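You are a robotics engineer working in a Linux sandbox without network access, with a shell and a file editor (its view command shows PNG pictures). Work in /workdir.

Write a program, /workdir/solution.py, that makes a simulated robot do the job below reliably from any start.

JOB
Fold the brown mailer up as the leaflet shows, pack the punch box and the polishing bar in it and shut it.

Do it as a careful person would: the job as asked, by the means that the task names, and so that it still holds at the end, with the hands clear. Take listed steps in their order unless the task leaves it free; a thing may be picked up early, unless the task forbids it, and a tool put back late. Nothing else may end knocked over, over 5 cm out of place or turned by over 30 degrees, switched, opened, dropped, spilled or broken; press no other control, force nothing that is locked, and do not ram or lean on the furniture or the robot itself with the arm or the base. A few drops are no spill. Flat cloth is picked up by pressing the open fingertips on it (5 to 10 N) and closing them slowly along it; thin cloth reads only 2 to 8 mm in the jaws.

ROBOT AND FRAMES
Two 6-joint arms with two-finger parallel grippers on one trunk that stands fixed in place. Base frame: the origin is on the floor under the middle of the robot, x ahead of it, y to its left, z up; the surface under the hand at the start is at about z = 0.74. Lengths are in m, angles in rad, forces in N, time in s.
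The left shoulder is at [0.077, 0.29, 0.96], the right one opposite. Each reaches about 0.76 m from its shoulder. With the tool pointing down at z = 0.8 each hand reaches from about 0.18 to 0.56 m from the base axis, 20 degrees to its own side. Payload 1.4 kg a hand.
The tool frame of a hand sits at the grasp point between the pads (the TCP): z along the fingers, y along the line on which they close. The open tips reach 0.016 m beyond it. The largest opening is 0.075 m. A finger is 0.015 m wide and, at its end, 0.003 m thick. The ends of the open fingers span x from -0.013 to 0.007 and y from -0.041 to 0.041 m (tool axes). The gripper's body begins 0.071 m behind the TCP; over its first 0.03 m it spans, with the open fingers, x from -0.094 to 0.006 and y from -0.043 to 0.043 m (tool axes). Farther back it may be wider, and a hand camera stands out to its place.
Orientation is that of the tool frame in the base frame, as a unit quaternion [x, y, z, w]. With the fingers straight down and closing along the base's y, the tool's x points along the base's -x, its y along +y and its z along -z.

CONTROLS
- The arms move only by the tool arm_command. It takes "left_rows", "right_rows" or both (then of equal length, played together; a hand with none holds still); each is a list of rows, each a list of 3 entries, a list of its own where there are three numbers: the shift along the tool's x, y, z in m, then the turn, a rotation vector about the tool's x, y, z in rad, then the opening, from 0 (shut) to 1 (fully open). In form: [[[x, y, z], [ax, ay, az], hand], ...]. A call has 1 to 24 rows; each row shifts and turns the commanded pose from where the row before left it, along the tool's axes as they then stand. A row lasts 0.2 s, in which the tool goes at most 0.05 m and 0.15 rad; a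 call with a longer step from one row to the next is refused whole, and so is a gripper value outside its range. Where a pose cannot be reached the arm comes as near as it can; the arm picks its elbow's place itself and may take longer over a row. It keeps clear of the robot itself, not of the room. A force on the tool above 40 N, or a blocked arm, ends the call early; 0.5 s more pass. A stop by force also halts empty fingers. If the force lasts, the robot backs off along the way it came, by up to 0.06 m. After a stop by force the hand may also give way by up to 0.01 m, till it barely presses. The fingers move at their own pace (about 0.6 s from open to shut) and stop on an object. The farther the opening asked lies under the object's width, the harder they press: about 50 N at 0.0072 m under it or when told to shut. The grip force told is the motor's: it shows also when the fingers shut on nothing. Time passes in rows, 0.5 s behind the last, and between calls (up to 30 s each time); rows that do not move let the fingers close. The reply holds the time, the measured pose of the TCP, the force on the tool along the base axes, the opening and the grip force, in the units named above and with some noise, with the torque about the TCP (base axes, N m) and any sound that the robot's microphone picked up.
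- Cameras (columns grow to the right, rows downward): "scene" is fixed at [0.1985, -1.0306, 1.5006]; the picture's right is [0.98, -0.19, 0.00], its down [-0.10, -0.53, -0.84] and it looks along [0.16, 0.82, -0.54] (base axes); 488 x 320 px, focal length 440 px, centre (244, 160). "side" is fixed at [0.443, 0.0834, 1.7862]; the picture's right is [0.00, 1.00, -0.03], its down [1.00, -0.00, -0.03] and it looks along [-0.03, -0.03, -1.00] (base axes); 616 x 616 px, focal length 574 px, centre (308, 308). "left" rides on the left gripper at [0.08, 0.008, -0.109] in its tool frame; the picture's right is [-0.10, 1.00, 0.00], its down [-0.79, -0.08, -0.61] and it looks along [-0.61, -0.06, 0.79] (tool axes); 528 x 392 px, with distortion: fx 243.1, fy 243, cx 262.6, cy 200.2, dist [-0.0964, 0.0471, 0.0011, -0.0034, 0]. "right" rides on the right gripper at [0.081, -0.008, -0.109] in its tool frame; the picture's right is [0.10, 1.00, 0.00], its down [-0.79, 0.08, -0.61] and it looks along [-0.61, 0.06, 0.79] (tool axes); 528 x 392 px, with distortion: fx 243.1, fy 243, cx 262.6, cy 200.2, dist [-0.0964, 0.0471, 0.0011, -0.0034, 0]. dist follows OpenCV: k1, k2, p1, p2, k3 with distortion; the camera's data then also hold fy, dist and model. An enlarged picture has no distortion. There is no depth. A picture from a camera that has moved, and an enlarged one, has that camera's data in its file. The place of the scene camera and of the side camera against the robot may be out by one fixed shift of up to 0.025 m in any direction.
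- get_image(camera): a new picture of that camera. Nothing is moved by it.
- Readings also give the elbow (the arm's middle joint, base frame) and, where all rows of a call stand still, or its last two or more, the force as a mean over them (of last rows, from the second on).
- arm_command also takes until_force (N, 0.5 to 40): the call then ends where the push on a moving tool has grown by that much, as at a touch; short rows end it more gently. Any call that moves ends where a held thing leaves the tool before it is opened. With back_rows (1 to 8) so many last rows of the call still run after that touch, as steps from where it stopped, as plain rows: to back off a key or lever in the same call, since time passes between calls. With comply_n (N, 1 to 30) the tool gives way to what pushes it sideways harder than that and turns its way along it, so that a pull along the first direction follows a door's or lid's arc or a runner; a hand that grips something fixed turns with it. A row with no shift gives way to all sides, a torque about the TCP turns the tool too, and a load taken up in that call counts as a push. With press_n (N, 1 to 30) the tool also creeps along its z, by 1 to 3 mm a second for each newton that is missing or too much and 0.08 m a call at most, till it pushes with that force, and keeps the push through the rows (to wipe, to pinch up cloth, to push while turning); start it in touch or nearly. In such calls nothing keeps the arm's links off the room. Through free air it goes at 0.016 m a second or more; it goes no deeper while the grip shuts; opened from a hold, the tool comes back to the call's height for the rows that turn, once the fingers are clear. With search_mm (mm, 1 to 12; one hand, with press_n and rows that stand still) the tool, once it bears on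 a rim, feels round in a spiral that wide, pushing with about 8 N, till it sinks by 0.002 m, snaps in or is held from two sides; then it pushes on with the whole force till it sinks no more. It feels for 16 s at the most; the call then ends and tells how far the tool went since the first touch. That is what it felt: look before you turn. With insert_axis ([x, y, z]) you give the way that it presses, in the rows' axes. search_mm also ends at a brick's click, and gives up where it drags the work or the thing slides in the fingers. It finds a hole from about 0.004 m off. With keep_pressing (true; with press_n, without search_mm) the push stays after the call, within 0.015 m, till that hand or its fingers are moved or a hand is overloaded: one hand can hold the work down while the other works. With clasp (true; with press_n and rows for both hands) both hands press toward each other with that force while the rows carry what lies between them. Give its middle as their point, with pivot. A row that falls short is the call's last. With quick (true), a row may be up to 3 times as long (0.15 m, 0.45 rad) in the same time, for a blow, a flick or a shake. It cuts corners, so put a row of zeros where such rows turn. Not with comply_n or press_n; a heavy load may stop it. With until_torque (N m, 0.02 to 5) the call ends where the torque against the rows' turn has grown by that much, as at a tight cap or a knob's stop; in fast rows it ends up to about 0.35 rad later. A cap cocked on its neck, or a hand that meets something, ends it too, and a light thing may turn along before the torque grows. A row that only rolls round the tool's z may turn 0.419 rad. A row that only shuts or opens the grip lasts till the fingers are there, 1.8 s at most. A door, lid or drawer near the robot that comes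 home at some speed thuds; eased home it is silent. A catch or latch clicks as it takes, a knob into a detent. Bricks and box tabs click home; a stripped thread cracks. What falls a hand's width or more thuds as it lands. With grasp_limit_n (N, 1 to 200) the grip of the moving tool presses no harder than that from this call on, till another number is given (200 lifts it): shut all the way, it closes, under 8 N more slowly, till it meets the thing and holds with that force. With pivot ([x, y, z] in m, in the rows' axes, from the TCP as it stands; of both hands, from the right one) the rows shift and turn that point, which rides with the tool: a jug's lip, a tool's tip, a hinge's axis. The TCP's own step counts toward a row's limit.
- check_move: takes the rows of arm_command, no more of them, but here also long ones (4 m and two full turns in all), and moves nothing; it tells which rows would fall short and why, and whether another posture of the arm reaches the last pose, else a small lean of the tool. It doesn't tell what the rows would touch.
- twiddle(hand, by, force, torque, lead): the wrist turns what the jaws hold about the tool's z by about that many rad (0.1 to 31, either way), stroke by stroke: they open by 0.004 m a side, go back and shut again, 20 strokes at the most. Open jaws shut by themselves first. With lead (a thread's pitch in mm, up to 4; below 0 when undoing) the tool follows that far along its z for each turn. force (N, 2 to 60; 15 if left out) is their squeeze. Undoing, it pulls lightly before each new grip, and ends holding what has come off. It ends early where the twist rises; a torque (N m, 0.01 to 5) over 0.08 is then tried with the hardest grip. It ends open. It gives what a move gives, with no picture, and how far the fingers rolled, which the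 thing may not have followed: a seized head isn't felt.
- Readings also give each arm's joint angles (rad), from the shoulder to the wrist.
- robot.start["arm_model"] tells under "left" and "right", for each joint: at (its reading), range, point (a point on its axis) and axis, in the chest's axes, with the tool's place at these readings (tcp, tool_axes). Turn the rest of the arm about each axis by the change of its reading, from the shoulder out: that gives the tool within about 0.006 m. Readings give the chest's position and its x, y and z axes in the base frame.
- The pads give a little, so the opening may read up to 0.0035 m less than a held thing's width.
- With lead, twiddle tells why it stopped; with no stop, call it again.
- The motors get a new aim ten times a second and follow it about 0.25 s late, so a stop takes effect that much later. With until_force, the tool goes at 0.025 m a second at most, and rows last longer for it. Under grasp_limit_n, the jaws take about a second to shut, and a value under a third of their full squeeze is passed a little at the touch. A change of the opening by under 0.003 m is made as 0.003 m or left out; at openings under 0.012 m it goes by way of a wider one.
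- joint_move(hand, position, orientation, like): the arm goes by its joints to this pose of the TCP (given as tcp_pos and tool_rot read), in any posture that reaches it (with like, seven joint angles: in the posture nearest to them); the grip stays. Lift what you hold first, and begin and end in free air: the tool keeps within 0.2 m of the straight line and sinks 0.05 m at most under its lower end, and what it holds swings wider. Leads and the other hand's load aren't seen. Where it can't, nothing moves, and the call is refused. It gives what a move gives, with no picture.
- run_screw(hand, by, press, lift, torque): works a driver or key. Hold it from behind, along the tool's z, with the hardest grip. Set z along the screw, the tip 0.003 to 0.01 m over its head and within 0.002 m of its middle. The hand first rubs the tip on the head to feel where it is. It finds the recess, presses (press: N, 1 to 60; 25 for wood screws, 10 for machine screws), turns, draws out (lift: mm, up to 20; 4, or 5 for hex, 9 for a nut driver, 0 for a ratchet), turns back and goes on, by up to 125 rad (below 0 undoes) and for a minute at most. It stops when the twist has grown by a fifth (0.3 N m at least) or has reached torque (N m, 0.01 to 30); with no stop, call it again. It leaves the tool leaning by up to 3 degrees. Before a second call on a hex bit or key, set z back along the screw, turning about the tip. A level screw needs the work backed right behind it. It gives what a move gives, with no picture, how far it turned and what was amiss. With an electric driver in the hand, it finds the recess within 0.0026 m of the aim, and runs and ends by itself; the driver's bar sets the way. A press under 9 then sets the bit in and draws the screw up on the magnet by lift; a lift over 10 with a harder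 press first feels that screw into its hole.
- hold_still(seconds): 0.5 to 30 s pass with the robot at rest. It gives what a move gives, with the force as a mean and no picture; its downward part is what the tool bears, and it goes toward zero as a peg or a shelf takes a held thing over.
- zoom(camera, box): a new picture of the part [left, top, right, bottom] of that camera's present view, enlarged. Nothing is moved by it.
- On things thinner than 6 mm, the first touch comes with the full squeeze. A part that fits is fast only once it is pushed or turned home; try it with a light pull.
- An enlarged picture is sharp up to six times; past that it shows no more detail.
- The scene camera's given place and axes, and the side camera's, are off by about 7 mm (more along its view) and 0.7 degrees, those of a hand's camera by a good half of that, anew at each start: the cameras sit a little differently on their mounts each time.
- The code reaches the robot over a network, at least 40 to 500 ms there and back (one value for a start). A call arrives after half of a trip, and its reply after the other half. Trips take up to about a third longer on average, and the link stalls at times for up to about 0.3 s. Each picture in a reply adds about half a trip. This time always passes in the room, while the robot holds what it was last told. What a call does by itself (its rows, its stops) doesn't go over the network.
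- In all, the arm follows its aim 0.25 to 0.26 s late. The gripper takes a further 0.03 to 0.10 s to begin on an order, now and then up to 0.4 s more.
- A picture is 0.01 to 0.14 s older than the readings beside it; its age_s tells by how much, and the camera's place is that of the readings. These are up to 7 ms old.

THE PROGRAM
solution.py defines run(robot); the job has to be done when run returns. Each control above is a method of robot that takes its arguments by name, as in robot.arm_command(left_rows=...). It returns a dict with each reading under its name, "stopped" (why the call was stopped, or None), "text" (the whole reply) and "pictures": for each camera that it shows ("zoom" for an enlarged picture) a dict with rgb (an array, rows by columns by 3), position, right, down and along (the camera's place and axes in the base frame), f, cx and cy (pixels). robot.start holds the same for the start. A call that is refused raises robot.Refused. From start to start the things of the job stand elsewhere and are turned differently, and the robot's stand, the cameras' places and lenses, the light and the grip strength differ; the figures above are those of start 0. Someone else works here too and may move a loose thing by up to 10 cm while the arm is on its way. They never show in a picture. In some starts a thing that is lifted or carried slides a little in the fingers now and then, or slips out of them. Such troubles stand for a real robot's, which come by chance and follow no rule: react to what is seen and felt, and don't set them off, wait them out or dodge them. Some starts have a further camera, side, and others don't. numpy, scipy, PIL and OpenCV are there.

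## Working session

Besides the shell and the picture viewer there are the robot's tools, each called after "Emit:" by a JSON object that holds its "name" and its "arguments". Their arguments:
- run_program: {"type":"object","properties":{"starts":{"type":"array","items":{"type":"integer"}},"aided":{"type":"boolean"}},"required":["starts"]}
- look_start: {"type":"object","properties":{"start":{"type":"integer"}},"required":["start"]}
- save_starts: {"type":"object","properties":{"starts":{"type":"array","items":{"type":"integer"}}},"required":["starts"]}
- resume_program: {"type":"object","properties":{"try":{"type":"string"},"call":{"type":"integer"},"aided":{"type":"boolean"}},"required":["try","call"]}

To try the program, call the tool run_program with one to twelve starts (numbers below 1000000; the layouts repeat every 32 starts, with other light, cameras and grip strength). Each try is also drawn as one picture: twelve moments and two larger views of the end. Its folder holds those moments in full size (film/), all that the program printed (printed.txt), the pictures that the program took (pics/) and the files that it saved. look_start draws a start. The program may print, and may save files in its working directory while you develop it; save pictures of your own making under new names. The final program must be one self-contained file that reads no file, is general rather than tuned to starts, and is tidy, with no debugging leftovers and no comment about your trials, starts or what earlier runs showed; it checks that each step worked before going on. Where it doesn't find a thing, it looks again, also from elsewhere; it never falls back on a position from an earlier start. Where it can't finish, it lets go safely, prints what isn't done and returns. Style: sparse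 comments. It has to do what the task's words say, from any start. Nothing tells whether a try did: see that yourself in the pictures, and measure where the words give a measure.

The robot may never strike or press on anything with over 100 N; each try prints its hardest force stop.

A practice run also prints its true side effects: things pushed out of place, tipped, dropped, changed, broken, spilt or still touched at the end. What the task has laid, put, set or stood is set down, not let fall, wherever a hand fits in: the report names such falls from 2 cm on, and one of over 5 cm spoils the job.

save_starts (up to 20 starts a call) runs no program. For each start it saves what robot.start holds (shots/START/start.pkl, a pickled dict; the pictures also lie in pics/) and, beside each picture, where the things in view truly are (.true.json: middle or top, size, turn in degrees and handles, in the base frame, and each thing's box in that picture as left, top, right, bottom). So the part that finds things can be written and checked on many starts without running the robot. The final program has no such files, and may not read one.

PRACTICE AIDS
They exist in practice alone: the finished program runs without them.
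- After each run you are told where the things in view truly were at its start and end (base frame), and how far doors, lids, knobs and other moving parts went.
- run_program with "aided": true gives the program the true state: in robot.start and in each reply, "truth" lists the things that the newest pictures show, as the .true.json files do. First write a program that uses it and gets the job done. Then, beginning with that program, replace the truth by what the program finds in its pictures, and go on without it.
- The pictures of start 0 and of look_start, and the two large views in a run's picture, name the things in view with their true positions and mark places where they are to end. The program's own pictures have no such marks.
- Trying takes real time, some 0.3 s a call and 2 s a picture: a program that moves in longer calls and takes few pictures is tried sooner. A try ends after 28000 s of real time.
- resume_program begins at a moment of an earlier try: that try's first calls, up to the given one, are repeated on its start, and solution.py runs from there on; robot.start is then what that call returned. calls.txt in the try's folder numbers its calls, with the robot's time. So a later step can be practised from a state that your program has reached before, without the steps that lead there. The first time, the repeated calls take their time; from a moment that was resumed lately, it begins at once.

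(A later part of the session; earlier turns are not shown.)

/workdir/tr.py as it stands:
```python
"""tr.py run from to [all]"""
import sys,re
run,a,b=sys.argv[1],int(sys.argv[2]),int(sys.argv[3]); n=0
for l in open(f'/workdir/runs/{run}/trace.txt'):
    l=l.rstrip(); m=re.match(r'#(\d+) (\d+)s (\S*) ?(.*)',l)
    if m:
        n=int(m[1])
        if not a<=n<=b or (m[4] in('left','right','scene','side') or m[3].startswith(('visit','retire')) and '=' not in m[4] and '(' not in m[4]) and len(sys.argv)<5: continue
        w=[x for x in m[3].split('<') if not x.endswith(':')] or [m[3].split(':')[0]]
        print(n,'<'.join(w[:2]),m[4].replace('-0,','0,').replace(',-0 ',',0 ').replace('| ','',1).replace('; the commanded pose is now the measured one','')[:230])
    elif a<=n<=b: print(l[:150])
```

Emit:
{"name": "run_program", "arguments": {"starts": [2,4,5], "aided": true}}

```text
start 2: the program ran to its end; ended at 944 s after 404 calls; force stops 0; side effects: none; picture: runs/070_start2/film.png
truly, at the start (base frame, m): brown mailer middle [0.415, -0.044, 0.741], turned -61.0 degrees; punch box middle [0.504, 0.187, 0.748], turned 14.0 degrees; brown mailer inside top [0.418, -0.042, 0.743], turned -61.0 degrees; polishing bar middle [0.472, -0.423, 0.748], turned -55.0 degrees; white tray middle [0.45, -0.71, 0.752], turned -90.0 degrees; battery cover middle [0.48, 0.535, 0.77], turned -90.0 degrees; battery cell middle [0.575, 0.435, 0.765], turned 90.0 degrees; battery cell middle [0.575, 0.49, 0.765], turned 90.0 degrees; battery cell middle [0.575, 0.545, 0.765], turned 90.0 degrees; brown mailer left inner wall middle [0.33, 0.107, 0.741], turned to -0.0 degrees (shut 90.0, open 0.0); cell block middle [0.605, 0.49, 0.748], turned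 -90.0 degrees; battery cell middle [0.635, 0.49, 0.765], turned 90.0 degrees; brown mailer left wall top middle [0.346, 0.079, 0.741], turned to -0.0 degrees (shut 90.0, open 0.0); battery cell middle [0.635, 0.545, 0.765], turned 90.0 degrees
truly, at the end (base frame, m): brown mailer middle [0.43, 0.005, 0.741], turned -88.0 degrees; punch box middle [0.436, 0.007, 0.751], turned -86.0 degrees; brown mailer inside top [0.434, 0.005, 0.743], turned -88.0 degrees; polishing bar middle [0.432, 0.006, 0.768], turned 88.0 degrees; brown mailer left wall top middle [0.427, 0.08, 0.8], turned to 92.8 degrees (shut 90.0, open 0.0); brown mailer right wall top middle [0.433, -0.07, 0.801], turned to 81.3 degrees (shut 90.0, open 0.0); brown mailer left front ear middle [0.4, 0.079, 0.77], turned to 89.4 degrees (shut 90.0, open 0.0); brown mailer right front ear middle [0.405, -0.071, 0.77], turned to 89.4 degrees (shut 90.0, open 0.0); brown mailer left outer wall middle [0.427, 0.083, 0.771], turned to 89.5 degrees (shut 90.0, open 0.0); brown mailer right outer wall middle [0.433, -0.074, 0.771], turned to 89.6 degrees (shut 90.0, open 0.0); brown mailer left inner wall middle [0.427, 0.076, 0.771], turned to 86.5 degrees (shut 90.0, open 0.0); brown mailer left lid wing middle [0.429, 0.071, 0.777], turned to 91.2 degrees (shut 90.0, open 0.0); brown mailer right inner wall middle [0.433, -0.067, 0.773], turned to 97.9 degrees (shut 90.0, open 0.0); brown mailer right lid wing middle [0.434, -0.06, 0.777], turned to 95.9 degrees (shut 90.0, open 0.0); brown mailer left back ear middle [0.453, 0.081, 0.769], turned to 89.4 degrees (shut 90.0, open 0.0); brown mailer right back ear middle [0.459, -0.069, 0.769], turned to 89.4 degrees (shut 90.0, open 0.0)
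truly, parts that move: brown mailer left inner wall turns from 90 (shut) to 0 (open) degrees: -0 at the start, -0 to 111.1 on the way, 86.5 at the end; brown mailer left wall top turns from 90 (shut) to 0 (open) degrees: -0 at the start, -0 to 99.5 on the way, 92.8 at the end; brown mailer left outer wall turns from 90 (shut) to 0 (open) degrees: -0 at the start, -0 to 90.4 on the way, 89.5 at the end; brown mailer left back ear turns from 90 (shut) to 0 (open) degrees: 0 at the start, 0 to 155.6 on the way, 89.4 at the end; brown mailer left lid wing turns from 90 (shut) to 0 (open) degrees: 0 at the start, -1.5 to 163.8 on the way, 91.2 at the end; brown mailer left front ear turns from 90 (shut) to 0 (open) degrees: -0 at the start, -0.9 to 159.8 on the way, 89.4 at the end; brown mailer right front ear turns from 90 (shut) to 0 (open) degrees: -0 at the start, -2.8 to 162.8 on the way, 89.4 at the end; brown mailer right inner wall turns from 90 (shut) to 0 (open) degrees: -0 at the start, -0 to 110.1 on the way, 97.9 at the end
#47 survey 405,-45,-61.0 edge 0.240 widths 0.316 0.548 ['scene', 'side']  true 415,-44,-60.7 pun err [-0.9 -2.3  0.7] pol err [-0.3  2.4 -0.4]
#47 79s stage 0 find the blank and the items: ok
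#98 200s stage 1 raise the lid: ok
#115 251s stage 2 fold the front wall: ok
#131 300s stage 3 fold the back wall: ok
#150 352s stage 4 fold the left ears: ok
#170 406s stage 5 fold the right ears: ok
#203 look 437,-2,-86.3 tR=82 iR=80 share 0.90 ERR 0,-1,0.2 iR=-16 (1.5s)
#203 487s stage 6 lock the right side wall: ok
#242 look 430,-1,-94.1 tL=87 share 0.89 ERR -1,-2,0.1 tL=-8 iL=6 (0.9s)
#242 570s stage 7 lock the left side wall: ok
#262 615s stage 8 pack the punch box: ok
#292 680s stage 9 pack the polishing bar: ok
#313 716s stage 10 fold the right wing: ok
#326 fold the tuck flap: the right arm cannot reach
#367 836s stage 11 fold the tuck flap: ok
#386 879s stage 12 fold the left wing: ok
#402 look 420,3,-88.1 tuck=80 share 0.93 ERR -0,-1,0.0 tuck=-8 (2.1s)
#402 934s stage 13 shut the lid: ok

start 4: the program ran to its end; ended at 1031 s after 426 calls; force stops 0; side effects: none; picture: runs/070_start4/film.png
truly, at the start (base frame, m): brown mailer middle [0.434, -0.045, 0.741], turned 149.0 degrees; punch box middle [0.49, 0.293, 0.748], turned -6.0 degrees; brown mailer inside top [0.432, -0.049, 0.743], turned 149.0 degrees; polishing bar middle [0.582, -0.257, 0.748], turned -81.0 degrees; brown mailer right inner wall middle [0.285, 0.043, 0.741], turned to -0.0 degrees (shut 90.0, open 0.0); brown mailer right wall top middle [0.312, 0.026, 0.741], turned to -0.0 degrees (shut 90.0, open 0.0); brown mailer right front ear middle [0.39, 0.068, 0.741], turned to -0.0 degrees (shut 90.0, open 0.0); brown mailer right outer wall middle [0.341, 0.01, 0.741], turned to -0.0 degrees (shut 90.0, open 0.0); brown mailer right back ear middle [0.313, -0.062, 0.741], turned to 0.0 degrees (shut 90.0, open 0.0); brown mailer front wall middle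 [0.473, 0.021, 0.741], turned to 0.0 degrees (shut 90.0, open 0.0); brown mailer back wall middle [0.394, -0.112, 0.741], turned to -0.0 degrees (shut 90.0, open 0.0); brown mailer right lid wing middle [0.28, -0.131, 0.741], turned to 0.0 degrees (shut 90.0, open 0.0); brown mailer left front ear middle [0.554, -0.029, 0.741], turned to -0.0 degrees (shut 90.0, open 0.0); brown mailer lid middle [0.356, -0.177, 0.741], turned to -0.0 degrees (shut 90.0, open 0.0); brown mailer tuck flap middle [0.32, -0.238, 0.741], turned to -0.0 degrees (shut 90.0, open 0.0); brown mailer left outer wall middle [0.527, -0.1, 0.741], turned to -0.0 degrees (shut 90.0, open 0.0)
truly, at the end (base frame, m): brown mailer middle [0.303, 0.079, 0.741], turned -39.0 degrees; punch box middle [0.325, 0.096, 0.751], turned -38.0 degrees; brown mailer inside top [0.305, 0.082, 0.743], turned -39.0 degrees; polishing bar middle [0.336, 0.086, 0.768], turned 140.0 degrees; brown mailer left lid wing middle [0.262, 0.145, 0.845], turned to 74.1 degrees (shut 90.0, open 0.0); brown mailer tuck flap middle [0.315, 0.094, 0.894], turned to 84.3 degrees (shut 90.0, open 0.0); brown mailer left wall top middle [0.244, 0.126, 0.8], turned to 95.0 degrees (shut 90.0, open 0.0); brown mailer lid middle [0.332, 0.115, 0.846], turned to 2.1 degrees (shut 90.0, open 0.0); brown mailer right lid wing middle [0.37, 0.056, 0.845], turned to 90.4 degrees (shut 90.0, open 0.0); brown mailer left outer wall middle [0.242, 0.129, 0.771], turned to 89.6 degrees (shut 90.0, open 0.0); brown mailer left inner wall middle [0.247, 0.124, 0.771], turned to 84.3 degrees (shut 90.0, open 0.0); brown mailer right wall top middle [0.361, 0.032, 0.801], turned to 78.8 degrees (shut 90.0, open 0.0); brown mailer left front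 ear middle [0.228, 0.106, 0.769], turned to 89.4 degrees (shut 90.0, open 0.0); brown mailer front wall middle [0.273, 0.042, 0.771], turned to 90.4 degrees (shut 90.0, open 0.0); brown mailer right front ear middle [0.345, 0.011, 0.769], turned to 89.4 degrees (shut 90.0, open 0.0); brown mailer right inner wall middle [0.358, 0.034, 0.773], turned to 100.3 degrees (shut 90.0, open 0.0)
truly, parts that move: brown mailer right inner wall turns from 90 (shut) to 0 (open) degrees: -0 at the start, -0.1 to 111.2 on the way, 100.3 at the end; brown mailer right wall top turns from 90 (shut) to 0 (open) degrees: -0 at the start, -0.1 to 86.4 on the way, 78.8 at the end; brown mailer right front ear turns from 90 (shut) to 0 (open) degrees: -0 at the start, -1.1 to 161.9 on the way, 89.4 at the end; brown mailer right outer wall turns from 90 (shut) to 0 (open) degrees: -0 at the start, -0.1 to 90.5 on the way, 89.6 at the end; brown mailer right back ear turns from 90 (shut) to 0 (open) degrees: 0 at the start, 0 to 146.4 on the way, 89.4 at the end; brown mailer front wall turns from 90 (shut) to 0 (open) degrees: 0 at the start, 0 to 135.2 on the way, 90.4 at the end; brown mailer back wall turns from 90 (shut) to 0 (open) degrees: -0 at the start, -0.1 to 134.1 on the way, 89.8 at the end; brown mailer right lid wing turns from 90 (shut) to 0 (open) degrees: 0 at the start, -0.6 to 159.5 on the way, 90.4 at the end
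#48 survey 436,-50,149.1 edge 0.302 widths 0.414 0.452 ['scene', 'side']  true 434,-45,149.4 pun err [3.2 0.6 1.6] pol err [ -1.3   1.8 179.4]
#48 91s stage 0 find the blank and the items: ok
#103 229s stage 1 raise the lid: ok
#119 277s stage 2 fold the front wall: ok
#135 329s stage 3 fold the back wall: ok
#154 381s stage 4 fold the left ears: ok
#175 438s stage 5 fold the right ears: ok
#207 look 435,1,-85.4 lid=3 iR=93 share 0.80 ERR 2,0,0.2 tR=10 iR=-6 (2.2s)
#207 514s stage 6 lock the right side wall: ok
#247 look 428,-1,-92.7 share 0.86 ERR 1,-1,-0.2 tL=-6 iL=5 (1.0s)
#247 601s stage 7 lock the left side wall: ok
#267 646s stage 8 pack the punch box: ok
#298 710s stage 9 pack the polishing bar: ok
#318 748s stage 10 fold the right wing: ok
#339 790s stage 11 fold the tuck flap: ok
#358 833s stage 12 fold the left wing: ok
#378 look 314,65,8.2 front=98 back=87 tuck=102 share 0.36 ERR -25,-36,89.7 front=8 back=-4 lid=88 tuck=18 wL=15 (4.4s)
#384 look 340,100,-81.4 lid=2 tuck=86 share 0.70 ERR 2,-1,0.2 wL=15 (4.0s)
#390 look 340,100,-81.8 share 0.78 ERR 1,-0,-0.2 wL=15 (0.8s)
#397 shut the lid: the right arm finds no free way
#404 look 423,5,-85.0 lid=-1 share 0.82 ERR 1,0,-0.4 wL=15 (0.8s)
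#420 look 307,75,-39.5 lid=1 tuck=84 share 0.74 ERR 1,0,-0.4 wL=15 (3.3s)
#426 look 307,75,-39.6 share 0.83 ERR 1,0,-0.4 wL=15 (0.7s)

start 5: the program ran to its end; ended at 677 s after 269 calls; force stops 0; side effects: none; picture: runs/070_start5/film.png
truly, at the start (base frame, m): brown mailer middle [0.386, 0.104, 0.741], turned -166.0 degrees; punch box middle [0.497, 0.288, 0.748], turned 179.0 degrees; brown mailer inside top [0.387, 0.1, 0.743], turned -166.0 degrees; polishing bar middle [0.269, -0.239, 0.748], turned 76.0 degrees; brown mailer right lid wing middle [0.337, -0.065, 0.741], turned to 0.0 degrees (shut 90.0, open 0.0); brown mailer right back ear middle [0.312, 0.008, 0.741], turned to 0.0 degrees (shut 90.0, open 0.0); brown mailer lid middle [0.423, -0.044, 0.741], turned to -0.0 degrees (shut 90.0, open 0.0); brown mailer tuck flap middle [0.44, -0.114, 0.741], turned to -0.0 degrees (shut 90.0, open 0.0); brown mailer back wall middle [0.405, 0.029, 0.741], turned to -0.0 degrees (shut 90.0, open 0.0); battery cover middle [0.43, 0.685, 0.77], turned -90.0 degrees; brown mailer right outer wall middle [0.281, 0.078, 0.741], turned to -0.0 degrees (shut 90.0, open 0.0); brown mailer right wall top middle [0.25, 0.07, 0.741], turned to -0.0 degrees (shut 90.0, open 0.0); brown mailer right inner wall middle [0.219, 0.062, 0.741], turned to -0.0 degrees (shut 90.0, open 0.0); brown mailer left lid wing middle [0.509, -0.022, 0.741], turned to 0.0 degrees (shut 90.0, open 0.0); battery cell middle [0.525, 0.585, 0.765], turned 90.0 degrees; brown mailer left back ear middle [0.497, 0.054, 0.741], turned to 0.0 degrees (shut 90.0, open 0.0)
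truly, at the end (base frame, m): brown mailer middle [0.339, 0.009, 0.784], turned -87.0 degrees; punch box middle [0.489, 0.368, 0.748], turned -179.0 degrees; brown mailer inside top [0.342, 0.009, 0.781], turned -87.0 degrees; polishing bar middle [0.261, -0.268, 0.748], turned 61.0 degrees; brown mailer left inner wall middle [0.33, 0.181, 0.785], turned to -0.0 degrees (shut 90.0, open 0.0); brown mailer left wall top middle [0.332, 0.149, 0.785], turned to 0.7 degrees (shut 90.0, open 0.0); brown mailer right wall top middle [0.366, -0.126, 0.794], turned to 36.8 degrees (shut 90.0, open 0.0); brown mailer right inner wall middle [0.391, -0.115, 0.807], turned to 57.7 degrees (shut 90.0, open 0.0); brown mailer left outer wall middle [0.333, 0.117, 0.785], turned to 0.1 degrees (shut 90.0, open 0.0); brown mailer left front ear middle [0.348, 0.082, 0.827], turned to 94.7 degrees (shut 90.0, open 0.0); brown mailer right front ear middle [0.356, -0.068, 0.827], turned to 83.5 degrees (shut 90.0, open 0.0); brown mailer right outer wall middle [0.353, -0.097, 0.788], turned to 19.1 degrees (shut 90.0, open 0.0); brown mailer left back ear middle [0.384, 0.087, 0.762], turned to 88.6 degrees (shut 90.0, open 0.0); brown mailer front wall middle [0.341, 0.009, 0.844], turned to 79.5 degrees (shut 90.0, open 0.0); brown mailer left lid wing middle [0.449, 0.103, 0.771], turned to -0.9 degrees (shut 90.0, open 0.0); brown mailer right back ear middle [0.392, -0.064, 0.762], turned to 88.6 degrees (shut 90.0, open 0.0)
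truly, parts that move: brown mailer right lid wing turns from 90 (shut) to 0 (open) degrees: 0 at the start, 0 to 0.3 on the way, 0.2 at the end; brown mailer right back ear turns from 90 (shut) to 0 (open) degrees: 0 at the start, 0 to 153.1 on the way, 88.6 at the end; brown mailer lid turns from 90 (shut) to 0 (open) degrees: -0 at the start, -0 to 76.2 on the way, 40.2 at the end; brown mailer tuck flap turns from 90 (shut) to 0 (open) degrees: -0 at the start, -11.4 to 13.8 on the way, -0.5 at the end; brown mailer back wall turns from 90 (shut) to 0 (open) degrees: -0 at the start, -0.2 to 132.3 on the way, 63.6 at the end; brown mailer right outer wall turns from 90 (shut) to 0 (open) degrees: -0 at the start, -0.1 to 91.7 on the way, 19.1 at the end; brown mailer right wall top turns from 90 (shut) to 0 (open) degrees: -0 at the start, -0 to 81.6 on the way, 36.8 at the end; brown mailer right inner wall turns from 90 (shut) to 0 (open) degrees: -0 at the start, -0 to 111.7 on the way, 57.7 at the end
#48 survey 398,99,-166.7 edge 0.210 widths 0.468 0.404 ['scene', 'side']  true 386,104,-166.0 pun err [   0.9   -3.  -360.2] pol err [0.6 3.6 0.5]
#48 79s stage 0 find the blank and the items: ok
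#105 200s stage 1 raise the lid: ok
#122 249s stage 2 fold the front wall: ok
#138 300s stage 3 fold the back wall: ok
#157 349s stage 4 fold the left ears: ok
#178 406s stage 5 fold the right ears: ok
#246 look 377,-1,-256.6 front=91 back=84 lid=8 oR=84 tR=59 iR=58 share 0.30 ERR 23,-3,-174.3 front=11 back=26 lid=-54 feR=6 oR=71 tR=22 (3.4s)
#250 look 397,7,-75.9 front=82 lid=-6 oR=39 tR=37 iR=37 share 0.28 ERR 44,4,6.3 back=33 lid=-72 feR=6 oR=25 iR=-21 (4.5s)
#254 look 395,14,-83.9 front=62 back=73 lid=11 tuck=69 beR=80 oR=43 tR=31 iR=31 wR=65 feL=84 beL=100 oL=91 tL=86 iL=85 share 0.43 ERR 42,11,-1.8 front=-17 back=16 lid=-58 tuck=69 feR=5 beR=-9 oR=29 tR=-6 iR=-27 wR=65 feL=-11 beL=11 oL=90 tL=85 iL=85 (22.4s)
#258 look 391,5,-254.9 front=82 back=85 lid=114 tuck=55 feR=82 beR=80 oR=83 iR=87 wR=90 feL=92 beL=42 oL=43 tL=37 iL=37 wL=34 share 0.30 ERR 38,0,-172.8 back=27 lid=40 tuck=55 beR=-8 oR=69 tR=52 iR=30 wR=90 beL=-47 oL=42 tL=37 iL=37 wL=36 (20.0s)
#262 look 386,6,-257.8 front=79 back=86 lid=12 tuck=-8 feR=79 beR=72 oR=79 wR=61 feL=2 beL=102 oL=51 tL=37 iL=39 wL=35 share 0.39 ERR 37,-1,-175.4 back=28 lid=-64 tuck=-8 feR=-5 beR=-16 oR=65 tR=55 iR=34 wR=61 feL=-93 beL=14 oL=50 tL=36 iL=39 wL=36 (19.8s)
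#266 look 435,11,-82.7 front=39 back=116 lid=8 tuck=-8 feR=1 beR=97 tR=23 iR=23 wR=33 feL=77 oL=69 tL=16 iL=16 wL=67 share 0.43 ERR 86,4,-0.4 front=-40 back=57 lid=-68 tuck=-7 feR=-83 beR=9 oR=78 tR=-14 iR=-34 wR=33 feL=-17 oL=68 tL=15 iL=16 wL=68 (22.3s)
#266 the mailer cannot be made out
#266 not done: lock the right side wall, lock the left side wall, pack the punch box, pack the polishing bar, fold the right wing, fold the tuck flap, fold the left wing, shut the lid
```

View /workdir/runs/070_start2/film.png

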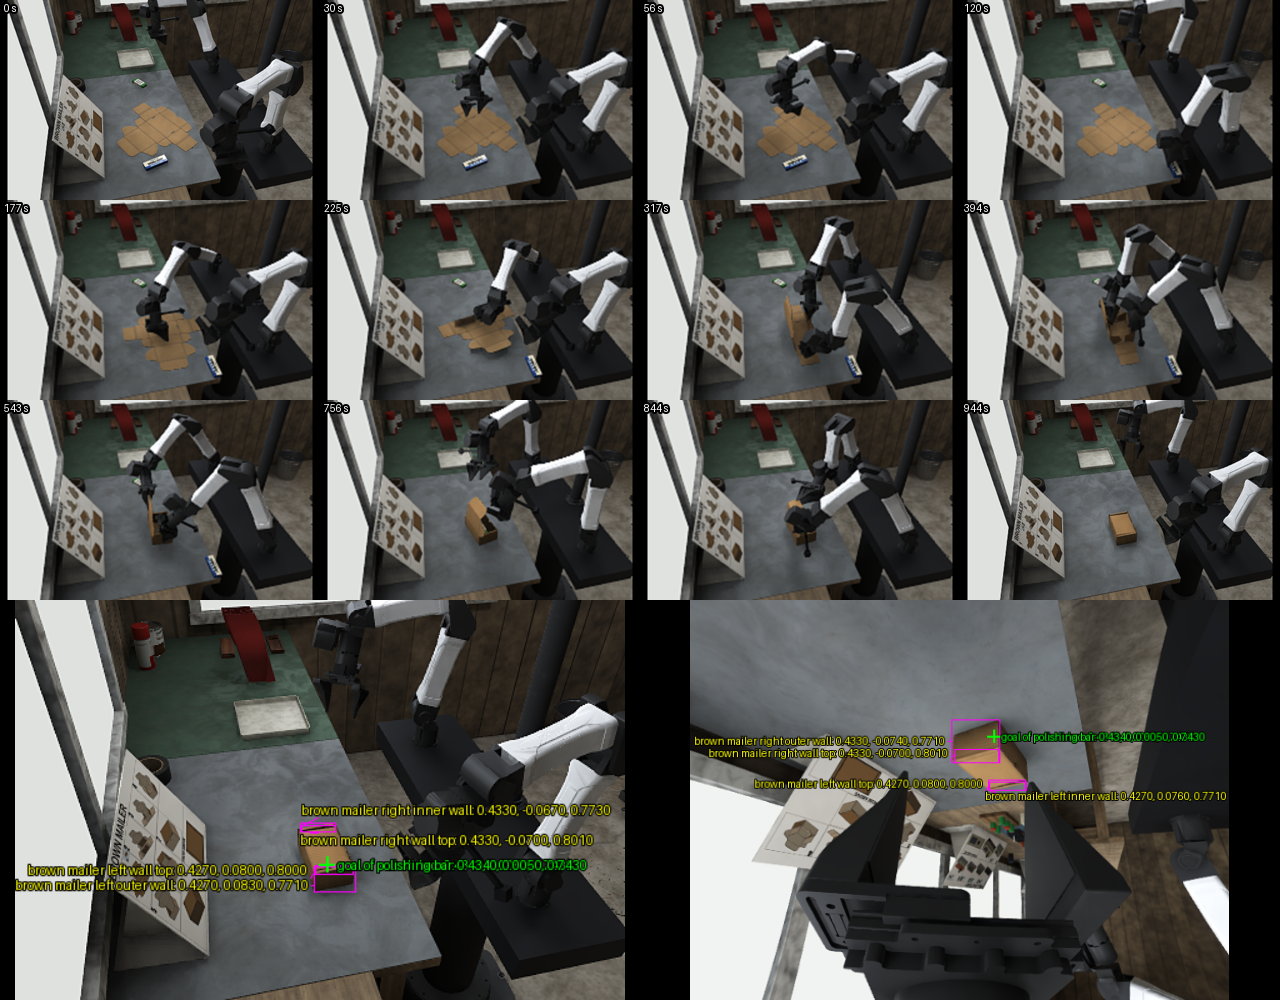

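```bash
cd /workdir; echo S5; python3 tr.py 070_start5 178 246; echo S4; python3 tr.py 070_start4 339 380; echo S2;  python3 tr.py 070_start2 313 402 | grep -v "^[0-9]* anchor"
```

```text
S5
look 441,1,-89.2 front=77 feR=95 share 0.85 ERR -0,1,-0.1 (1.0s)
>>> 406s stage 5 fold the right ears: ok
179 pinch:72<hold_lid:108 441,0,-88.9 |l -68,75,106 e-11,-1,9 F-1,0,1 o34
180 pinch:72<hold_lid:108 441,-2,-88.6 lid=17 |l -59,77,100 e-1,0,2 F-1,1,2 o2
181 carry:113<hold_lid:110 440,-2,-88.9 |r 299,-135,240 e4,0,2 F-1,3,0 o75
182 carry:117<hold_lid:110 442,-4,-86.4 |l -60,76,100 e0,1,2 F1,3,1 o2
183 fold_side:372 442,-4,-86.1 |r 112,-96,220 e-1,-1,1 F1,1,1 o75
look 442,-3,-86.0 share 0.84 ERR -0,1,0.1 (0.1s)
187 roll:402<fold_side:375 434,-2,-86.4 back=70 tilt12(u-1,v12) |l -60,49,126 e-2,-1,-2 F1,8,-2 o2
188 roll:405<fold_side:375 436,-1,-85.6 tilt12(u-1,v12) |r 193,30,5 e0,1,-1 F4,12,-5 o0
189 roll:408<fold_side:375 438,-1,-86.3 back=67 oR=9 tR=6 iR=5 tilt1(u0,v-1) |l -61,78,100 e-4,0,2 F-1,-9,0 o2 |r 190,30,22 e0,2,2 F2,2,-1 o0
190 upright:130<roll:410 437,-2,-85.1 back=75 |l -62,57,99 e-5,10,-3 F0,-3,12 o2 |r 189,27,22 e0,2,2 F1,1,-1 o0
191 upright:139<roll:410 437,-2,-84.9 |l -62,57,100 e-5,10,-3 F0,2,12 o2 |r 190,27,23 e0,2,2 F2,2,-2 o0
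192 upright:139<roll:410 437,-2,-84.9 back=77 |l -62,56,100 e-5,9,-2 F0,4,12 o2 |r 190,27,23 e0,2,2 F2,3,-1 o0
193 upright:139<roll:410 437,-2,-84.9 back=79 lid=13 |l -62,52,101 e-5,6,-2 F-1,5,13 o2 |r 190,27,23 e0,2,2 F2,2,-2 o0
194 upright:139<roll:410 436,-2,-85.3 back=83 lid=8 |l -62,50,101 e-5,2,-1 F-1,4,15 o2 |r 189,29,23 e0,2,2 F2,1,-2 o0
195 roll:414<fold_side:375 434,-1,-86.6 oR=86 |l -61,50,101 e-4,2,-1 F-1,3,15 o2 |r 79,10,108 e-4,-1,4 F1,5,-2 o0
196 roll:417<fold_side:375 434,-1,-86.6 beR=93 oR=91 tR=8 |l -62,50,101 e-5,2,-1 F0,3,15 o2 |r 98,10,71 e-5,-1,3 F1,-1,4 o60
197 roll:421<fold_side:375 434,-1,-86.6 feR=98 beR=104 tR=74 iR=19 |l -62,49,101 e-5,2,-1 F-2,3,15 o2 |r 80,8,45 e0,-3,1 F2,-3,5 o64
198 roll:424<fold_side:375 434,-2,-86.6 feR=89 beR=89 oR=88 tR=82 iR=64 |l -62,50,101 e-4,2,-1 F-1,3,14 o2 |r 75,11,36 e9,1,2 F-2,2,4 o39
199 seat:432<fold_side:380 434,-2,-86.6 feR=91 tR=80 iR=75 |l -62,49,102 e-4,1,-1 F0,3,14 o2 |r 69,11,32 e0,7,7 F0,0,3 o25 tab45.21,6.82 o89.1 t79.6 b83.4
200 seat:436<fold_side:380 434,-2,-86.5 oR=90 tR=69 iR=111 |l -62,49,101 e-4,1,-1 F-2,3,14 o2 |r 75,12,31 e0,7,9 F-2,0,4 o8.6/36N tab71.57,1.60 o90.0 t68.8 b83.6
201 seat:443<fold_side:380 434,-2,-86.4 feR=89 iR=98 |l -62,49,101 e-4,1,-1 F-1,3,16 o2 |r 73,10,26 e-3,5,6 F0,-1,1 o20 tab58.38,3.37 o89.1 t68.9 b83.6
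202 seat:445<fold_side:380 434,-2,-86.5 iR=111 |l -62,49,101 e-4,1,-1 F0,3,15 o2 |r 75,10,26 e-1,5,6 F0,-2,2 o9.6/1N tab71.05,1.62 o89.9 t68.7 b83.7
203 seat:447<fold_side:380 434,-2,-86.5 |l -62,49,101 e-4,1,-1 F0,3,15 o2 |r 75,2,6 e-1,-3,-8 F0,2,-3 o9.6/2N tab71.53,1.49 o89.9 t69.8 b84.0
204 seat:443<fold_side:380 434,-2,-86.5 tR=64 iR=103 tilt1(u0,v-1) |l -62,49,101 e-4,1,-1 F0,3,15 o2 |r 73,5,22 e-3,0,2 F-1,0,0 o20 tab58.60,3.85 o89.2 t64.2 b84.5
205 seat:445<fold_side:380 433,-2,-85.8 tR=68 iR=112 |l -61,50,101 e-4,0,-1 F0,2,14 o2 |r 76,5,22 e0,0,2 F1,-1,0 o9.2/2N tab71.49,1.66 o90.0 t68.2 b84.1
206 seat:447<fold_side:380 433,-3,-85.7 lid=6 tR=70 |l -62,50,102 e-4,0,-1 F-1,2,14 o2 |r 76,0,6 e1,-5,-8 F0,0,-3 o9.6/2N tab71.53,1.49 o89.9 t69.8 b84.3
207 seat:443<fold_side:380 433,-3,-85.7 back=85 tR=65 iR=104 tilt1(u0,v-1) |l -62,49,102 e-4,0,-1 F-1,3,15 o2 |r 73,4,21 e-2,-1,1 F-2,-1,0 o20 tab60.11,3.42 o89.3 t64.6 b85.1
208 seat:445<fold_side:380 433,-3,-85.8 tR=68 iR=112 |l -62,49,102 e-4,0,-1 F-1,3,15 o2 |r 75,4,21 e0,-1,1 F-1,0,1 o9.2/2N tab71.58,1.64 o90.0 t68.4 b84.7
209 seat:447<fold_side:380 433,-3,-85.7 tR=71 iR=109 tilt1(u0,v-1) |l -62,49,102 e-4,-1,-1 F0,3,13 o2 |r 76,0,6 e1,-4,-8 F1,-2,1 o9.6/2N tab71.49,1.40 o89.9 t70.6 b85.5
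210 seat:452<fold_side:380 432,-3,-86.7 feR=86 oR=51 tR=43 iR=66 |l -62,49,102 e-3,-1,-1 F-2,2,16 o2 |r 54,-33,90 e-2,1,4 F-1,3,-2 o70 tab58.24,73.29 o50.9 t43.4 b85.1
211 lock:461<fold_side:381 431,-3,-86.6 lid=4 feR=92 |l -62,49,102 e-3,-2,-1 F-1,3,15 o2 |r 72,10,106 e0,2,1 F1,-1,-2 o0 tab58.74,72.90 o50.3 t43.8 b85.7
212 anchor 431,-3,-86.7 |l -62,46,101 e-3,-4,-2 F-1,5,16 o2 |r 85,-141,240 e0,-3,3 F0,0,-2 o75
look 431,-2,-86.5 front=79 lid=3 oR=51 tR=50 iR=60 share 0.86 ERR 1,1,0.2 tR=6 iR=-6 wL=-4 (2.3s)
216 anchor 431,-3,-86.6 |l -62,46,101 e-3,-5,-2 F0,4,15 o2 |r 39,-120,179 e0,0,2 F2,-1,-1 o75
look 431,-3,-86.5 iR=63 share 0.85 ERR -0,1,0.1 tR=4 wL=-4 (0.8s)
220 carry:113<hold_lid:110 431,-3,-86.6 back=87 |l -62,47,101 e-3,-4,-1 F-1,3,15 o2 |r 288,-138,241 e-2,0,3 F-3,-4,-6 o75
221 carry:117<hold_lid:110 431,-5,-86.7 back=82 lid=18 |l -60,48,105 e0,-2,3 F0,0,0 o2
222 roll:402<fold_side:375 427,-4,-86.5 back=85 tilt13(u0,v13) |l -59,20,122 e0,-2,0 F2,7,-2 o2
223 roll:405<fold_side:375 427,-5,-86.5 tilt13(u0,v13) |r 185,38,9 e0,0,3 F4,12,-4 o0
224 roll:408<fold_side:375 432,-5,-85.9 back=83 |l -61,48,104 e-1,-2,3 F-1,-8,1 o2 |r 181,31,26 e-2,0,6 F0,0,-1 o0
225 upright:130<roll:410 430,-6,-85.3 back=75 |l -62,59,100 e-2,5,-3 F0,-2,11 o2 |r 180,32,26 e-2,0,6 F0,0,-1 o0
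226 roll:414<fold_side:375 430,-6,-85.4 |l -62,59,100 e-2,5,-3 F0,2,12 o2 |r 71,10,109 e-5,-2,5 F0,8,-3 o0
227 roll:417<fold_side:375 430,-6,-85.4 oR=42 tR=49 iR=71 |l -62,59,100 e-2,5,-3 F1,1,12 o2 |r 89,9,75 e-6,-3,7 F0,3,1 o60
228 roll:421<fold_side:375 430,-5,-85.7 beR=82 oR=-0 tR=74 iR=90 |l -62,58,100 e-2,5,-3 F-1,1,11 o2 |r 91,6,32 e18,-6,-12 F3,-1,4 o64
229 roll:424<fold_side:375 429,-5,-85.5 beR=86 oR=4 tR=67 iR=98 |l -62,59,100 e-2,5,-3 F1,1,12 o2 |r 82,4,25 e21,-8,-9 F1,0,2 o38
230 seat:432<fold_side:380 429,-5,-85.5 beR=92 oR=19 iR=101 |l -62,59,100 e-2,5,-3 F0,2,12 o2 |r 68,7,24 e5,0,-1 F0,1,2 o25 tab74.83,17.61 o19.0 t68.1 b74.0
231 seat:436<fold_side:380 429,-5,-85.4 feR=97 beR=97 tR=65 |l -62,59,100 e-2,5,-3 F0,2,12 o2 |r 70,8,22 e1,1,0 F-2,1,1 o2 tab74.12,21.98 o20.5 t65.3 b73.9
232 seat:443<fold_side:380 429,-5,-85.5 feR=94 beR=87 oR=15 tR=44 iR=66 |l -62,59,100 e-2,5,-3 F0,2,11 o2 |r 71,7,21 e1,0,1 F3,-6,2 o20 tab104.46,71.15 o15.4 t43.5 b73.9
233 seat:445<fold_side:380 429,-5,-85.5 beR=91 |l -62,59,99 e-2,5,-3 F0,2,12 o2 |r 71,7,21 e1,0,1 F1,-1,1 o9.2/0N tab104.46,71.15 o15.4 t43.5 b73.9
234 seat:447<fold_side:380 429,-5,-85.5 feR=90 beR=89 |l -62,59,99 e-2,5,-3 F0,2,12 o2 |r 75,2,8 e5,-5,-6 F2,-1,-1 o9.2/0N tab106.98,70.80 o13.9 t43.1 b73.5
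235 seat:443<fold_side:380 429,-5,-85.5 |l -62,59,99 e-2,5,-3 F1,3,12 o2 |r 72,8,23 e2,1,3 F2,-3,3 o20 tab108.87,71.84 o13.9 t42.1 b73.5
236 seat:445<fold_side:380 429,-5,-85.5 beR=90 |l -62,59,99 e-2,5,-3 F0,3,12 o2 |r 71,8,23 e1,1,3 F0,0,0 o8.6/0N tab108.87,71.84 o13.9 t42.1 b73.5
237 seat:447<fold_side:380 429,-5,-85.6 beR=89 oR=13 |l -62,59,99 e-2,5,-3 F0,2,12 o2 |r 76,3,8 e6,-4,-6 F1,-2,-1 o8.6/0N tab109.87,71.40 o13.1 t42.1 b73.2
238 seat:443<fold_side:380 429,-6,-85.5 |l -62,59,99 e-2,5,-3 F0,3,11 o2 |r 70,10,24 e0,3,4 F0,0,1 o20 tab109.87,71.40 o13.1 t42.1 b73.2
239 seat:445<fold_side:380 428,-6,-85.4 beR=91 |l -62,60,99 e-2,5,-3 F1,2,12 o2 |r 70,11,24 e0,3,4 F-1,-1,0 o9.2/0N tab109.87,71.40 o13.1 t42.1 b73.2
240 seat:447<fold_side:380 428,-6,-85.4 back=73 feR=88 beR=89 |l -62,60,99 e-2,5,-3 F0,2,10 o2 |r 76,1,8 e6,-6,-6 F2,-3,1 o9.2/0N tab110.49,71.12 o12.6 t42.1 b72.8
241 seat:452<fold_side:380 428,-6,-85.4 iR=58 |l -62,60,99 e-2,5,-3 F0,2,11 o2 |r 50,-35,89 e1,-2,2 F-4,7,-2 o70 tab117.02,74.26 o12.6 t42.1 b72.8
242 lock:461<fold_side:381 354,0,-82.8 back=58 lid=58 feR=84 tR=37 wL=-2 tilt37(u-2,v-37) |l -60,96,67 e-17,-34,-35 F0,2,5 o2 |r 84,77,108 e2,1,3 F0,-1,-3 o0 tab121.17,76.67 o13.8 t36.8 b57.5
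243 anchor 354,1,-82.3 front=80 lid=61 tilt40(u-2,v-40) |l -59,97,66 e-19,-35,-37 F1,2,5 o2 |r 77,-5,241 e2,1,2 F-1,-4,-3 o74
>>> look 377,-1,-256.6 front=91 back=84 lid=8 oR=84 tR=59 iR=58 share 0.30 ERR 23,-3,-174.3 front=11 back=26 lid=-54 feR=6 oR=71 tR=22 (3.4s)
S4
look 426,1,-82.6 share 0.88 ERR 1,0,-0.0 (0.3s)
>>> 790s stage 11 fold the tuck flap: ok
340 pinch:72<pinch_tuck:642 425,0,-82.3 pol(427,9,768,95,0) |l -57,42,98 e-2,1,-4 F1,3,13 o2 |r 61,-18,168 e43,-41,12 F3,-3,6 o30
341 pinch:72<pinch_tuck:642 425,0,-82.3 |l -57,42,98 e-2,1,-4 F-1,2,13 o2 |r 19,22,156 e1,-1,0 F0,-1,0 o2
342 fold_last_wing:673 425,0,-82.3 |l -57,42,98 e-2,1,-4 F0,2,13 o2 |r 18,21,153 e1,-2,-3 F2,-1,4 o2
343 let_go:145<fold_last_wing:675 425,0,-82.3 lid=2 |l -123,41,145 e0,-1,0 F2,5,-2 o34 |r 19,21,153 e1,-2,-3 F1,-1,8 o2
344 sweep:86<fold_wing:621 425,0,-82.3 wL=32 |l -93,33,109 e3,-2,3 F-1,6,-1 o0 |r 19,22,153 e1,-1,-3 F2,-4,3 o2
345 sweep:86<fold_wing:621 425,0,-82.3 wL=57 |l -88,30,106 e1,-4,0 F-3,-2,2 o16 |r 18,21,153 e0,-2,-3 F3,-2,5 o2
346 sweep:86<fold_wing:621 425,0,-82.3 wL=74 |l -78,37,107 e0,2,0 F-3,4,-2 o32 |r 17,21,153 e0,-2,-3 F4,-1,6 o2
347 sweep:86<fold_wing:621 425,0,-82.3 wL=92 |l -69,36,106 e1,-1,0 F-5,-1,4 o44 |r 17,21,153 e0,-2,-3 F2,-2,7 o2
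348 sweep:86<fold_wing:621 425,0,-82.3 wL=109 |l -61,39,107 e1,1,1 F-1,5,-3 o44 |r 17,21,153 e0,-3,-3 F2,0,6 o2
349 fold_wing:623<fold_last_wing:677 425,0,-82.5 wL=159 |l -42,41,97 e-3,-1,-2 F-3,-4,2 o14 |r 18,21,153 e0,-2,-3 F1,-1,6 o2
350 fold_wing:624<fold_last_wing:677 425,0,-82.5 |r 18,21,153 e0,-2,-3 F1,0,6 o2
351 fold_wing:627<fold_last_wing:677 425,0,-82.5 wL=91 |l -139,41,116 e-1,-1,-1 F2,-1,-3 o46 |r 18,21,153 e0,-2,-3 F2,0,6 o2
352 fold_last_wing:679 425,0,-82.5 lid=8 |r 55,-11,165 e2,0,-1 F-3,4,-6 o34
353 anchor 425,0,-82.6 |l -131,-19,213 e1,0,2 F1,2,0 o75
354 anchor 425,0,-82.6 |r 83,-78,176 e1,-1,0 F0,2,1 o75
look 425,1,-82.7 share 0.85 ERR -0,1,-0.1 (0.8s)
>>> 833s stage 12 fold the left wing: ok
359 shut:688 425,0,-82.5 |r 285,-154,239 e2,-1,1 F-1,0,-1 o75
360 shut:693 401,-4,-82.4 lid=-7 tuck=118 pun(418,0,751,-79,0) pol(418,6,768,94,0) |l -21,34,122 e1,2,-1 F4,10,1 o50
361 shut:696 389,-1,-82.4 lid=-11 tuck=135 pun(410,1,751,-76,0) pol(408,6,768,102,0) |l -23,41,113 e-4,-3,-6 F0,1,0 o40 stopped=stopped in row 2 (left hand): the held thing left the tool
362 shut:696 388,-1,-82.4 lid=-7 tuck=142 |l -23,39,111 e-4,-6,-8 F0,0,0 o35 |r 286,-117,240 e1,0,2 F0,1,0 o75 stopped=stopped in row 3 (left hand): the held thing left the tool
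363 shut:696 387,-1,-82.2 |l -24,40,110 e-7,-5,-10 F-1,0,3 o34 |r 286,-117,240 e0,0,2 F1,0,-1 o75
364 shut:699 384,-2,-84.4 front=90 lid=24 tuck=138 wL=76 pun(404,0,751,-78,0) pol(403,6,768,100,0) |l -20,18,76 e-1,-2,1 F-2,1,7 o38
365 shut:709 383,-2,-85.3 tuck=134 |l -20,20,75 e-1,-1,0 F-1,0,0 o40 |r 235,-27,215 e196,-52,128 F0,1,-1 o0 stopped=stopped in row 4 (left hand): the held thing left the tool
366 shut:709 380,-1,-87.2 tuck=136 wL=74 pun(401,0,751,-81,0) pol(399,5,768,97,0) |l -21,21,71 e-3,-3,-4 F-1,0,6 o39 |r 42,38,89 e3,9,2 F1,2,5 o0
367 shut:711 341,65,-81.2 lid=1 tuck=124 tilt13(u-2,v13) pun(361,67,769,-78,13) pol(356,71,785,100,13) |l -16,20,101 e-10,-11,-20 F4,6,-7 o46 |r 118,58,86 e5,4,-1 F0,0,2 o0
368 shut:713 341,65,-81.1 tilt13(u-2,v13) |r 132,16,28 e20,-33,-35 F-1,2,1 o0
369 shut:713 340,65,-81.2 tilt13(u-2,v13) |r 133,16,28 e20,-34,-36 F0,0,1 o0
370 shut:715 340,65,-81.3 tilt13(u-2,v13) |r 112,50,124 e-1,0,0 F0,-1,-4 o0
371 anchor 339,101,-81.6 lid=5 tuck=84 pun(358,103,751,-77,0) pol(353,107,768,101,0) |l -36,5,180 e2,1,-1 F1,1,-1 o75
372 anchor 339,101,-81.6
373 anchor 339,101,-81.6 |r 178,-11,245 e0,1,1 F-1,-1,-1 o75
374 anchor 339,101,-81.6
>>> look 314,65,8.2 front=98 back=87 tuck=102 share 0.36 ERR -25,-36,89.7 front=8 back=-4 lid=88 tuck=18 wL=15 (4.4s)
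379 anchor 339,101,-81.6 |l -202,1,238 e0,0,0 F1,2,2 o75
380 anchor 339,101,-81.6 |r 392,-88,238 e0,-1,0 F-5,-4,-4 o75
S2
look 424,2,-83.7 wR=96 share 0.86 ERR 0,0,0.5 (0.3s)
>>> 716s stage 10 fold the right wing: ok
314 carry:113<hold_lid:110 424,1,-84.0 |l -60,41,96 e-5,-1,-6 F-1,2,12 o2 |r 289,-146,238 e1,-1,0 F1,6,2 o74
315 carry:117<hold_lid:110 424,0,-83.6 lid=9 |l -59,39,101 e-3,-3,-1 F-1,-3,-2 o2
316 upright:130<offer_lid:633 424,0,-83.4 lid=-1 |l -60,43,96 e-4,-4,-6 F-1,-4,12 o2
317 upright:139<offer_lid:633 424,0,-83.3 |l -60,41,97 e-4,1,-6 F0,5,11 o2
318 offer_lid:634<fold_tuck:646 424,0,-83.4 |l -60,41,97 e-4,1,-6 F0,4,12 o2 |r 122,-52,268 e-2,1,-1 F1,-1,-1 o74
look 424,-0,-83.2 share 0.84 ERR 0,-1,0.1 (0.0s)
322 pinch:72<pinch_tuck:642 423,0,-83.6 |l -60,42,97 e-4,1,-6 F0,3,12 o2 |r 19,42,180 e1,0,-2 F1,-3,0 o2
323 fold_tuck:650 422,0,-84.0 tuck=72 |l -60,41,97 e-4,0,-6 F-1,3,12 o2 |r 19,14,159 e0,0,-1 F0,0,6 o2
324 fold_tuck:658 422,0,-84.0 lid=1 tuck=67 |l -60,41,96 e-4,0,-6 F-1,0,11 o2 |r 21,3,149 e0,-1,1 F2,2,8 o32
325 sweep:86<fold_tuck:659 423,0,-84.0 tuck=82 |l -60,41,96 e-4,0,-6 F-1,3,12 o2 |r 21,1,138 e1,-1,1 F0,0,6 o32
326 sweep:86<fold_tuck:659 422,0,-83.9 tuck=106 |l -60,40,96 e-4,0,-6 F-2,2,11 o2 |r 23,3,126 e3,0,-1 F1,-3,8 o32
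>>> fold the tuck flap: the right arm cannot reach
327 recover:731 428,-1,-76.4 lid=8 tuck=52 wL=-2 pun(442,4,751,-74,0) pol(438,1,768,100,0) |l -98,48,169 e-3,0,1 F1,0,-4 o27 |r 19,-7,164 e1,-3,-3 F0,1,-3 o58
look 427,-1,-76.7 lid=7 tuck=42 share 0.87 ERR 0,-0,-0.1 (0.8s)
334 fetch:211<hold_lid:105 427,-1,-76.6 |l -319,-46,238 e0,-2,0 F2,3,1 o75
335 fetch:211<hold_lid:105 427,-1,-76.6 |r 263,-186,238 e-1,-3,-1 F0,-2,-1 o75
336 pinch:72<fetch:216 429,-1,-76.6 |l -27,-50,35 e-2,0,2 F-3,-1,2 o2
337 fetch:218<hold_lid:105 436,-1,-89.4 front=91 pun(450,2,751,-87,0) pol(446,0,768,88,0) |l -28,-47,34 e-2,-5,2 F-1,-5,2 o2
338 fetch:221<hold_lid:105 436,-1,-89.4 |l -62,-44,83 e-3,-2,0 F1,-1,-3 o22
339 fetch:222<hold_lid:105 436,-1,-89.4 |l -148,-87,195 e-1,-2,0 F1,-4,-1 o75
340 fetch:222<hold_lid:105 436,-1,-89.4 |r 77,-84,215 e0,0,-1 F0,0,1 o75
look 436,-1,-89.4 share 0.86 ERR 0,0,0.0 (0.1s)
345 pinch:72<hold_lid:108 436,-1,-89.4 |l -58,40,103 e-2,-1,1 F-1,0,2 o2
346 pinch:72<hold_lid:108 436,-1,-89.4 |l -58,40,103 e-2,-1,1 F-1,0,1 o2
347 carry:113<hold_lid:110 436,-1,-89.4 wL=0 |r 297,-131,238 e-1,-2,-1 F3,5,2 o75
348 carry:117<hold_lid:110 432,1,-83.3 pun(446,5,751,-81,0) pol(442,3,768,94,0) |l -58,39,103 e-2,4,1 F0,5,-1 o2
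349 upright:130<offer_lid:633 430,0,-83.0 lid=-0 |l -61,42,98 e-4,0,-5 F-2,-2,13 o2
350 upright:139<offer_lid:633 430,0,-83.0 |l -61,41,98 e-4,3,-4 F-1,3,12 o2
351 offer_lid:634<fold_tuck:646 430,0,-83.0 |l -60,41,98 e-4,3,-4 F0,4,12 o2 |r 110,-63,233 e0,1,-1 F0,-7,-3 o75
look 430,1,-82.7 back=92 share 0.93 ERR 0,0,0.2 (0.1s)
355 pinch:72<pinch_tuck:642 430,0,-83.0 pol(439,2,768,94,0) |l -60,41,98 e-4,2,-4 F0,5,12 o2 |r 19,20,174 e1,0,0 F3,-2,1 o2
356 pinch:72<pinch_tuck:642 430,0,-83.0 |l -60,41,98 e-4,2,-4 F0,4,13 o2 |r 19,20,174 e1,0,0 F2,-3,2 o2
357 fold_tuck:650 429,1,-83.3 tuck=73 pun(443,5,751,-81,0) |l -60,41,98 e-4,2,-4 F0,4,12 o2 |r 20,12,159 e1,-1,0 F1,0,2 o2
358 fold_tuck:658 429,1,-83.3 |l -60,41,98 e-4,2,-4 F0,1,12 o2 |r 21,1,145 e1,-2,-3 F2,0,6 o32
359 sweep:86<fold_tuck:659 429,1,-83.3 tuck=100 |l -60,40,98 e-4,1,-4 F0,7,11 o2 |r 23,-2,128 e2,-3,-9 F0,1,3 o32
360 sweep:86<fold_tuck:659 429,1,-83.3 tuck=126 |l -59,40,98 e-4,1,-4 F1,5,12 o2 |r 25,6,114 e4,1,-3 F0,-3,4 o32
361 fold_tuck:660 429,1,-83.3 |l -59,40,98 e-4,1,-4 F1,5,12 o2 |r 25,6,115 e4,1,-3 F-1,-4,3 o32
362 fold_tuck:662 429,1,-83.3 tuck=71 |l -60,40,98 e-4,1,-4 F0,3,11 o2 |r 20,6,153 e0,-1,-1 F-3,2,-5 o32
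363 fold_tuck:664 429,1,-83.3 |l -60,41,98 e-4,1,-4 F0,3,11 o2 |r 56,-28,162 e0,-1,-2 F-1,4,-7 o32
look 428,0,-83.1 share 0.86 ERR -0,-1,0.2 (0.2s)
>>> 836s stage 11 fold the tuck flap: ok
368 pinch:72<pinch_tuck:642 429,1,-83.1 |l -60,41,98 e-4,1,-4 F1,2,11 o2 |r 35,3,159 e17,-18,3 F4,-4,5 o30
369 pinch:72<pinch_tuck:642 429,1,-83.0 tuck=74 |l -60,41,98 e-4,1,-4 F-1,1,10 o2 |r 19,18,157 e0,-2,1 F3,-3,2 o2
370 fold_last_wing:673 429,1,-83.0 |l -60,41,98 e-4,1,-4 F1,3,10 o2 |r 19,17,153 e0,-3,-3 F3,-4,2 o2
371 let_go:145<fold_last_wing:675 429,1,-83.0 lid=2 tL=93 |l -124,39,144 e-1,-1,-1 F1,0,-2 o34 |r 19,17,153 e0,-3,-3 F3,-1,7 o2
372 sweep:86<fold_wing:621 429,1,-83.0 iL=86 wL=34 |l -94,30,109 e2,-3,3 F-1,7,-1 o0 |r 19,18,153 e0,-2,-3 F3,-3,9 o2
373 sweep:86<fold_wing:621 429,1,-83.0 wL=57 |l -88,27,107 e0,-4,1 F-1,5,-2 o16 |r 18,18,153 e-1,-2,-3 F2,-2,8 o2
374 sweep:86<fold_wing:621 429,1,-83.0 wL=67 |l -81,37,110 e-3,3,3 F-4,-1,-1 o31 |r 18,18,153 e-1,-2,-3 F1,-1,7 o2
375 sweep:86<fold_wing:621 429,1,-83.0 wL=84 |l -73,35,108 e0,0,2 F-4,-7,1 o38 |r 18,18,153 e-1,-2,-3 F3,-1,6 o2
376 sweep:86<fold_wing:621 429,1,-83.1 wL=101 |l -63,36,110 e0,1,4 F-2,0,0 o44 |r 18,18,153 e-1,-2,-3 F2,-1,8 o2
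377 fold_wing:623<fold_last_wing:677 429,1,-83.4 wL=164 |l -42,42,98 e-4,2,0 F-3,-9,3 o10.8/1N |r 18,19,153 e0,-1,-3 F2,-1,6 o2
378 fold_wing:624<fold_last_wing:677 429,1,-83.4 wL=160 |r 18,19,153 e0,-1,-3 F1,-1,5 o2
379 fold_wing:627<fold_last_wing:677 429,1,-83.4 wL=91 |l -138,39,117 e-1,0,0 F2,-2,-1 o46 |r 19,19,153 e0,-1,-3 F1,-1,6 o2
380 fold_last_wing:679 429,1,-83.4 lid=6 tuck=71 |r 55,-15,162 e1,-2,-3 F-2,3,-3 o34
look 430,1,-83.4 share 0.89 ERR 1,-0,-0.1 (0.8s)
>>> 879s stage 12 fold the left wing: ok
387 shut:688 429,1,-83.4 |r 286,-155,238 e1,-3,-1 F-4,-3,-4 o75
388 shut:693 429,1,-83.4 lid=15 tuck=78 |l -22,19,142 e-2,10,19 F-1,0,2 o62
389 shut:693 429,1,-83.4 lid=25 tuck=99 |l -22,5,121 e-2,-5,-2 F2,6,1 o52
390 shut:696 427,1,-83.0 tuck=118 |l -22,5,119 e-2,-7,-1 F0,2,2 o35
391 shut:699 423,1,-82.1 lid=56 tuck=130 pun(437,5,751,-80,0) pol(433,3,768,95,0) |l -21,-14,78 e-1,-2,2 F-2,-3,6 o39
392 shut:709 423,1,-82.1 lid=64 tuck=127 |l -23,-17,74 e-3,-5,-2 F0,0,4 o39 |r 37,-7,89 e0,4,1 F0,0,6 o0
393 shut:711 421,4,-88.1 lid=62 tuck=107 pun(436,7,751,-86,0) pol(432,6,768,88,0) |l -76,-43,120 e-2,-2,-2 F5,6,-3 o47 |r 41,-2,89 e-1,4,1 F0,1,3 o0
394 shut:713 421,4,-88.1 front=89 lid=92 tuck=88 |r 45,-11,60 e3,0,-5 F2,0,10 o0
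395 shut:713 421,4,-88.1 |r 45,-10,60 e3,0,-5 F2,-1,10 o0
396 shut:715 421,4,-88.1 |r 42,-10,124 e0,0,0 F-3,9,-1 o0
>>> look 420,3,-88.1 tuck=80 share 0.93 ERR -0,-1,0.0 tuck=-8 (2.1s)
>>> 934s stage 13 shut the lid: ok
```

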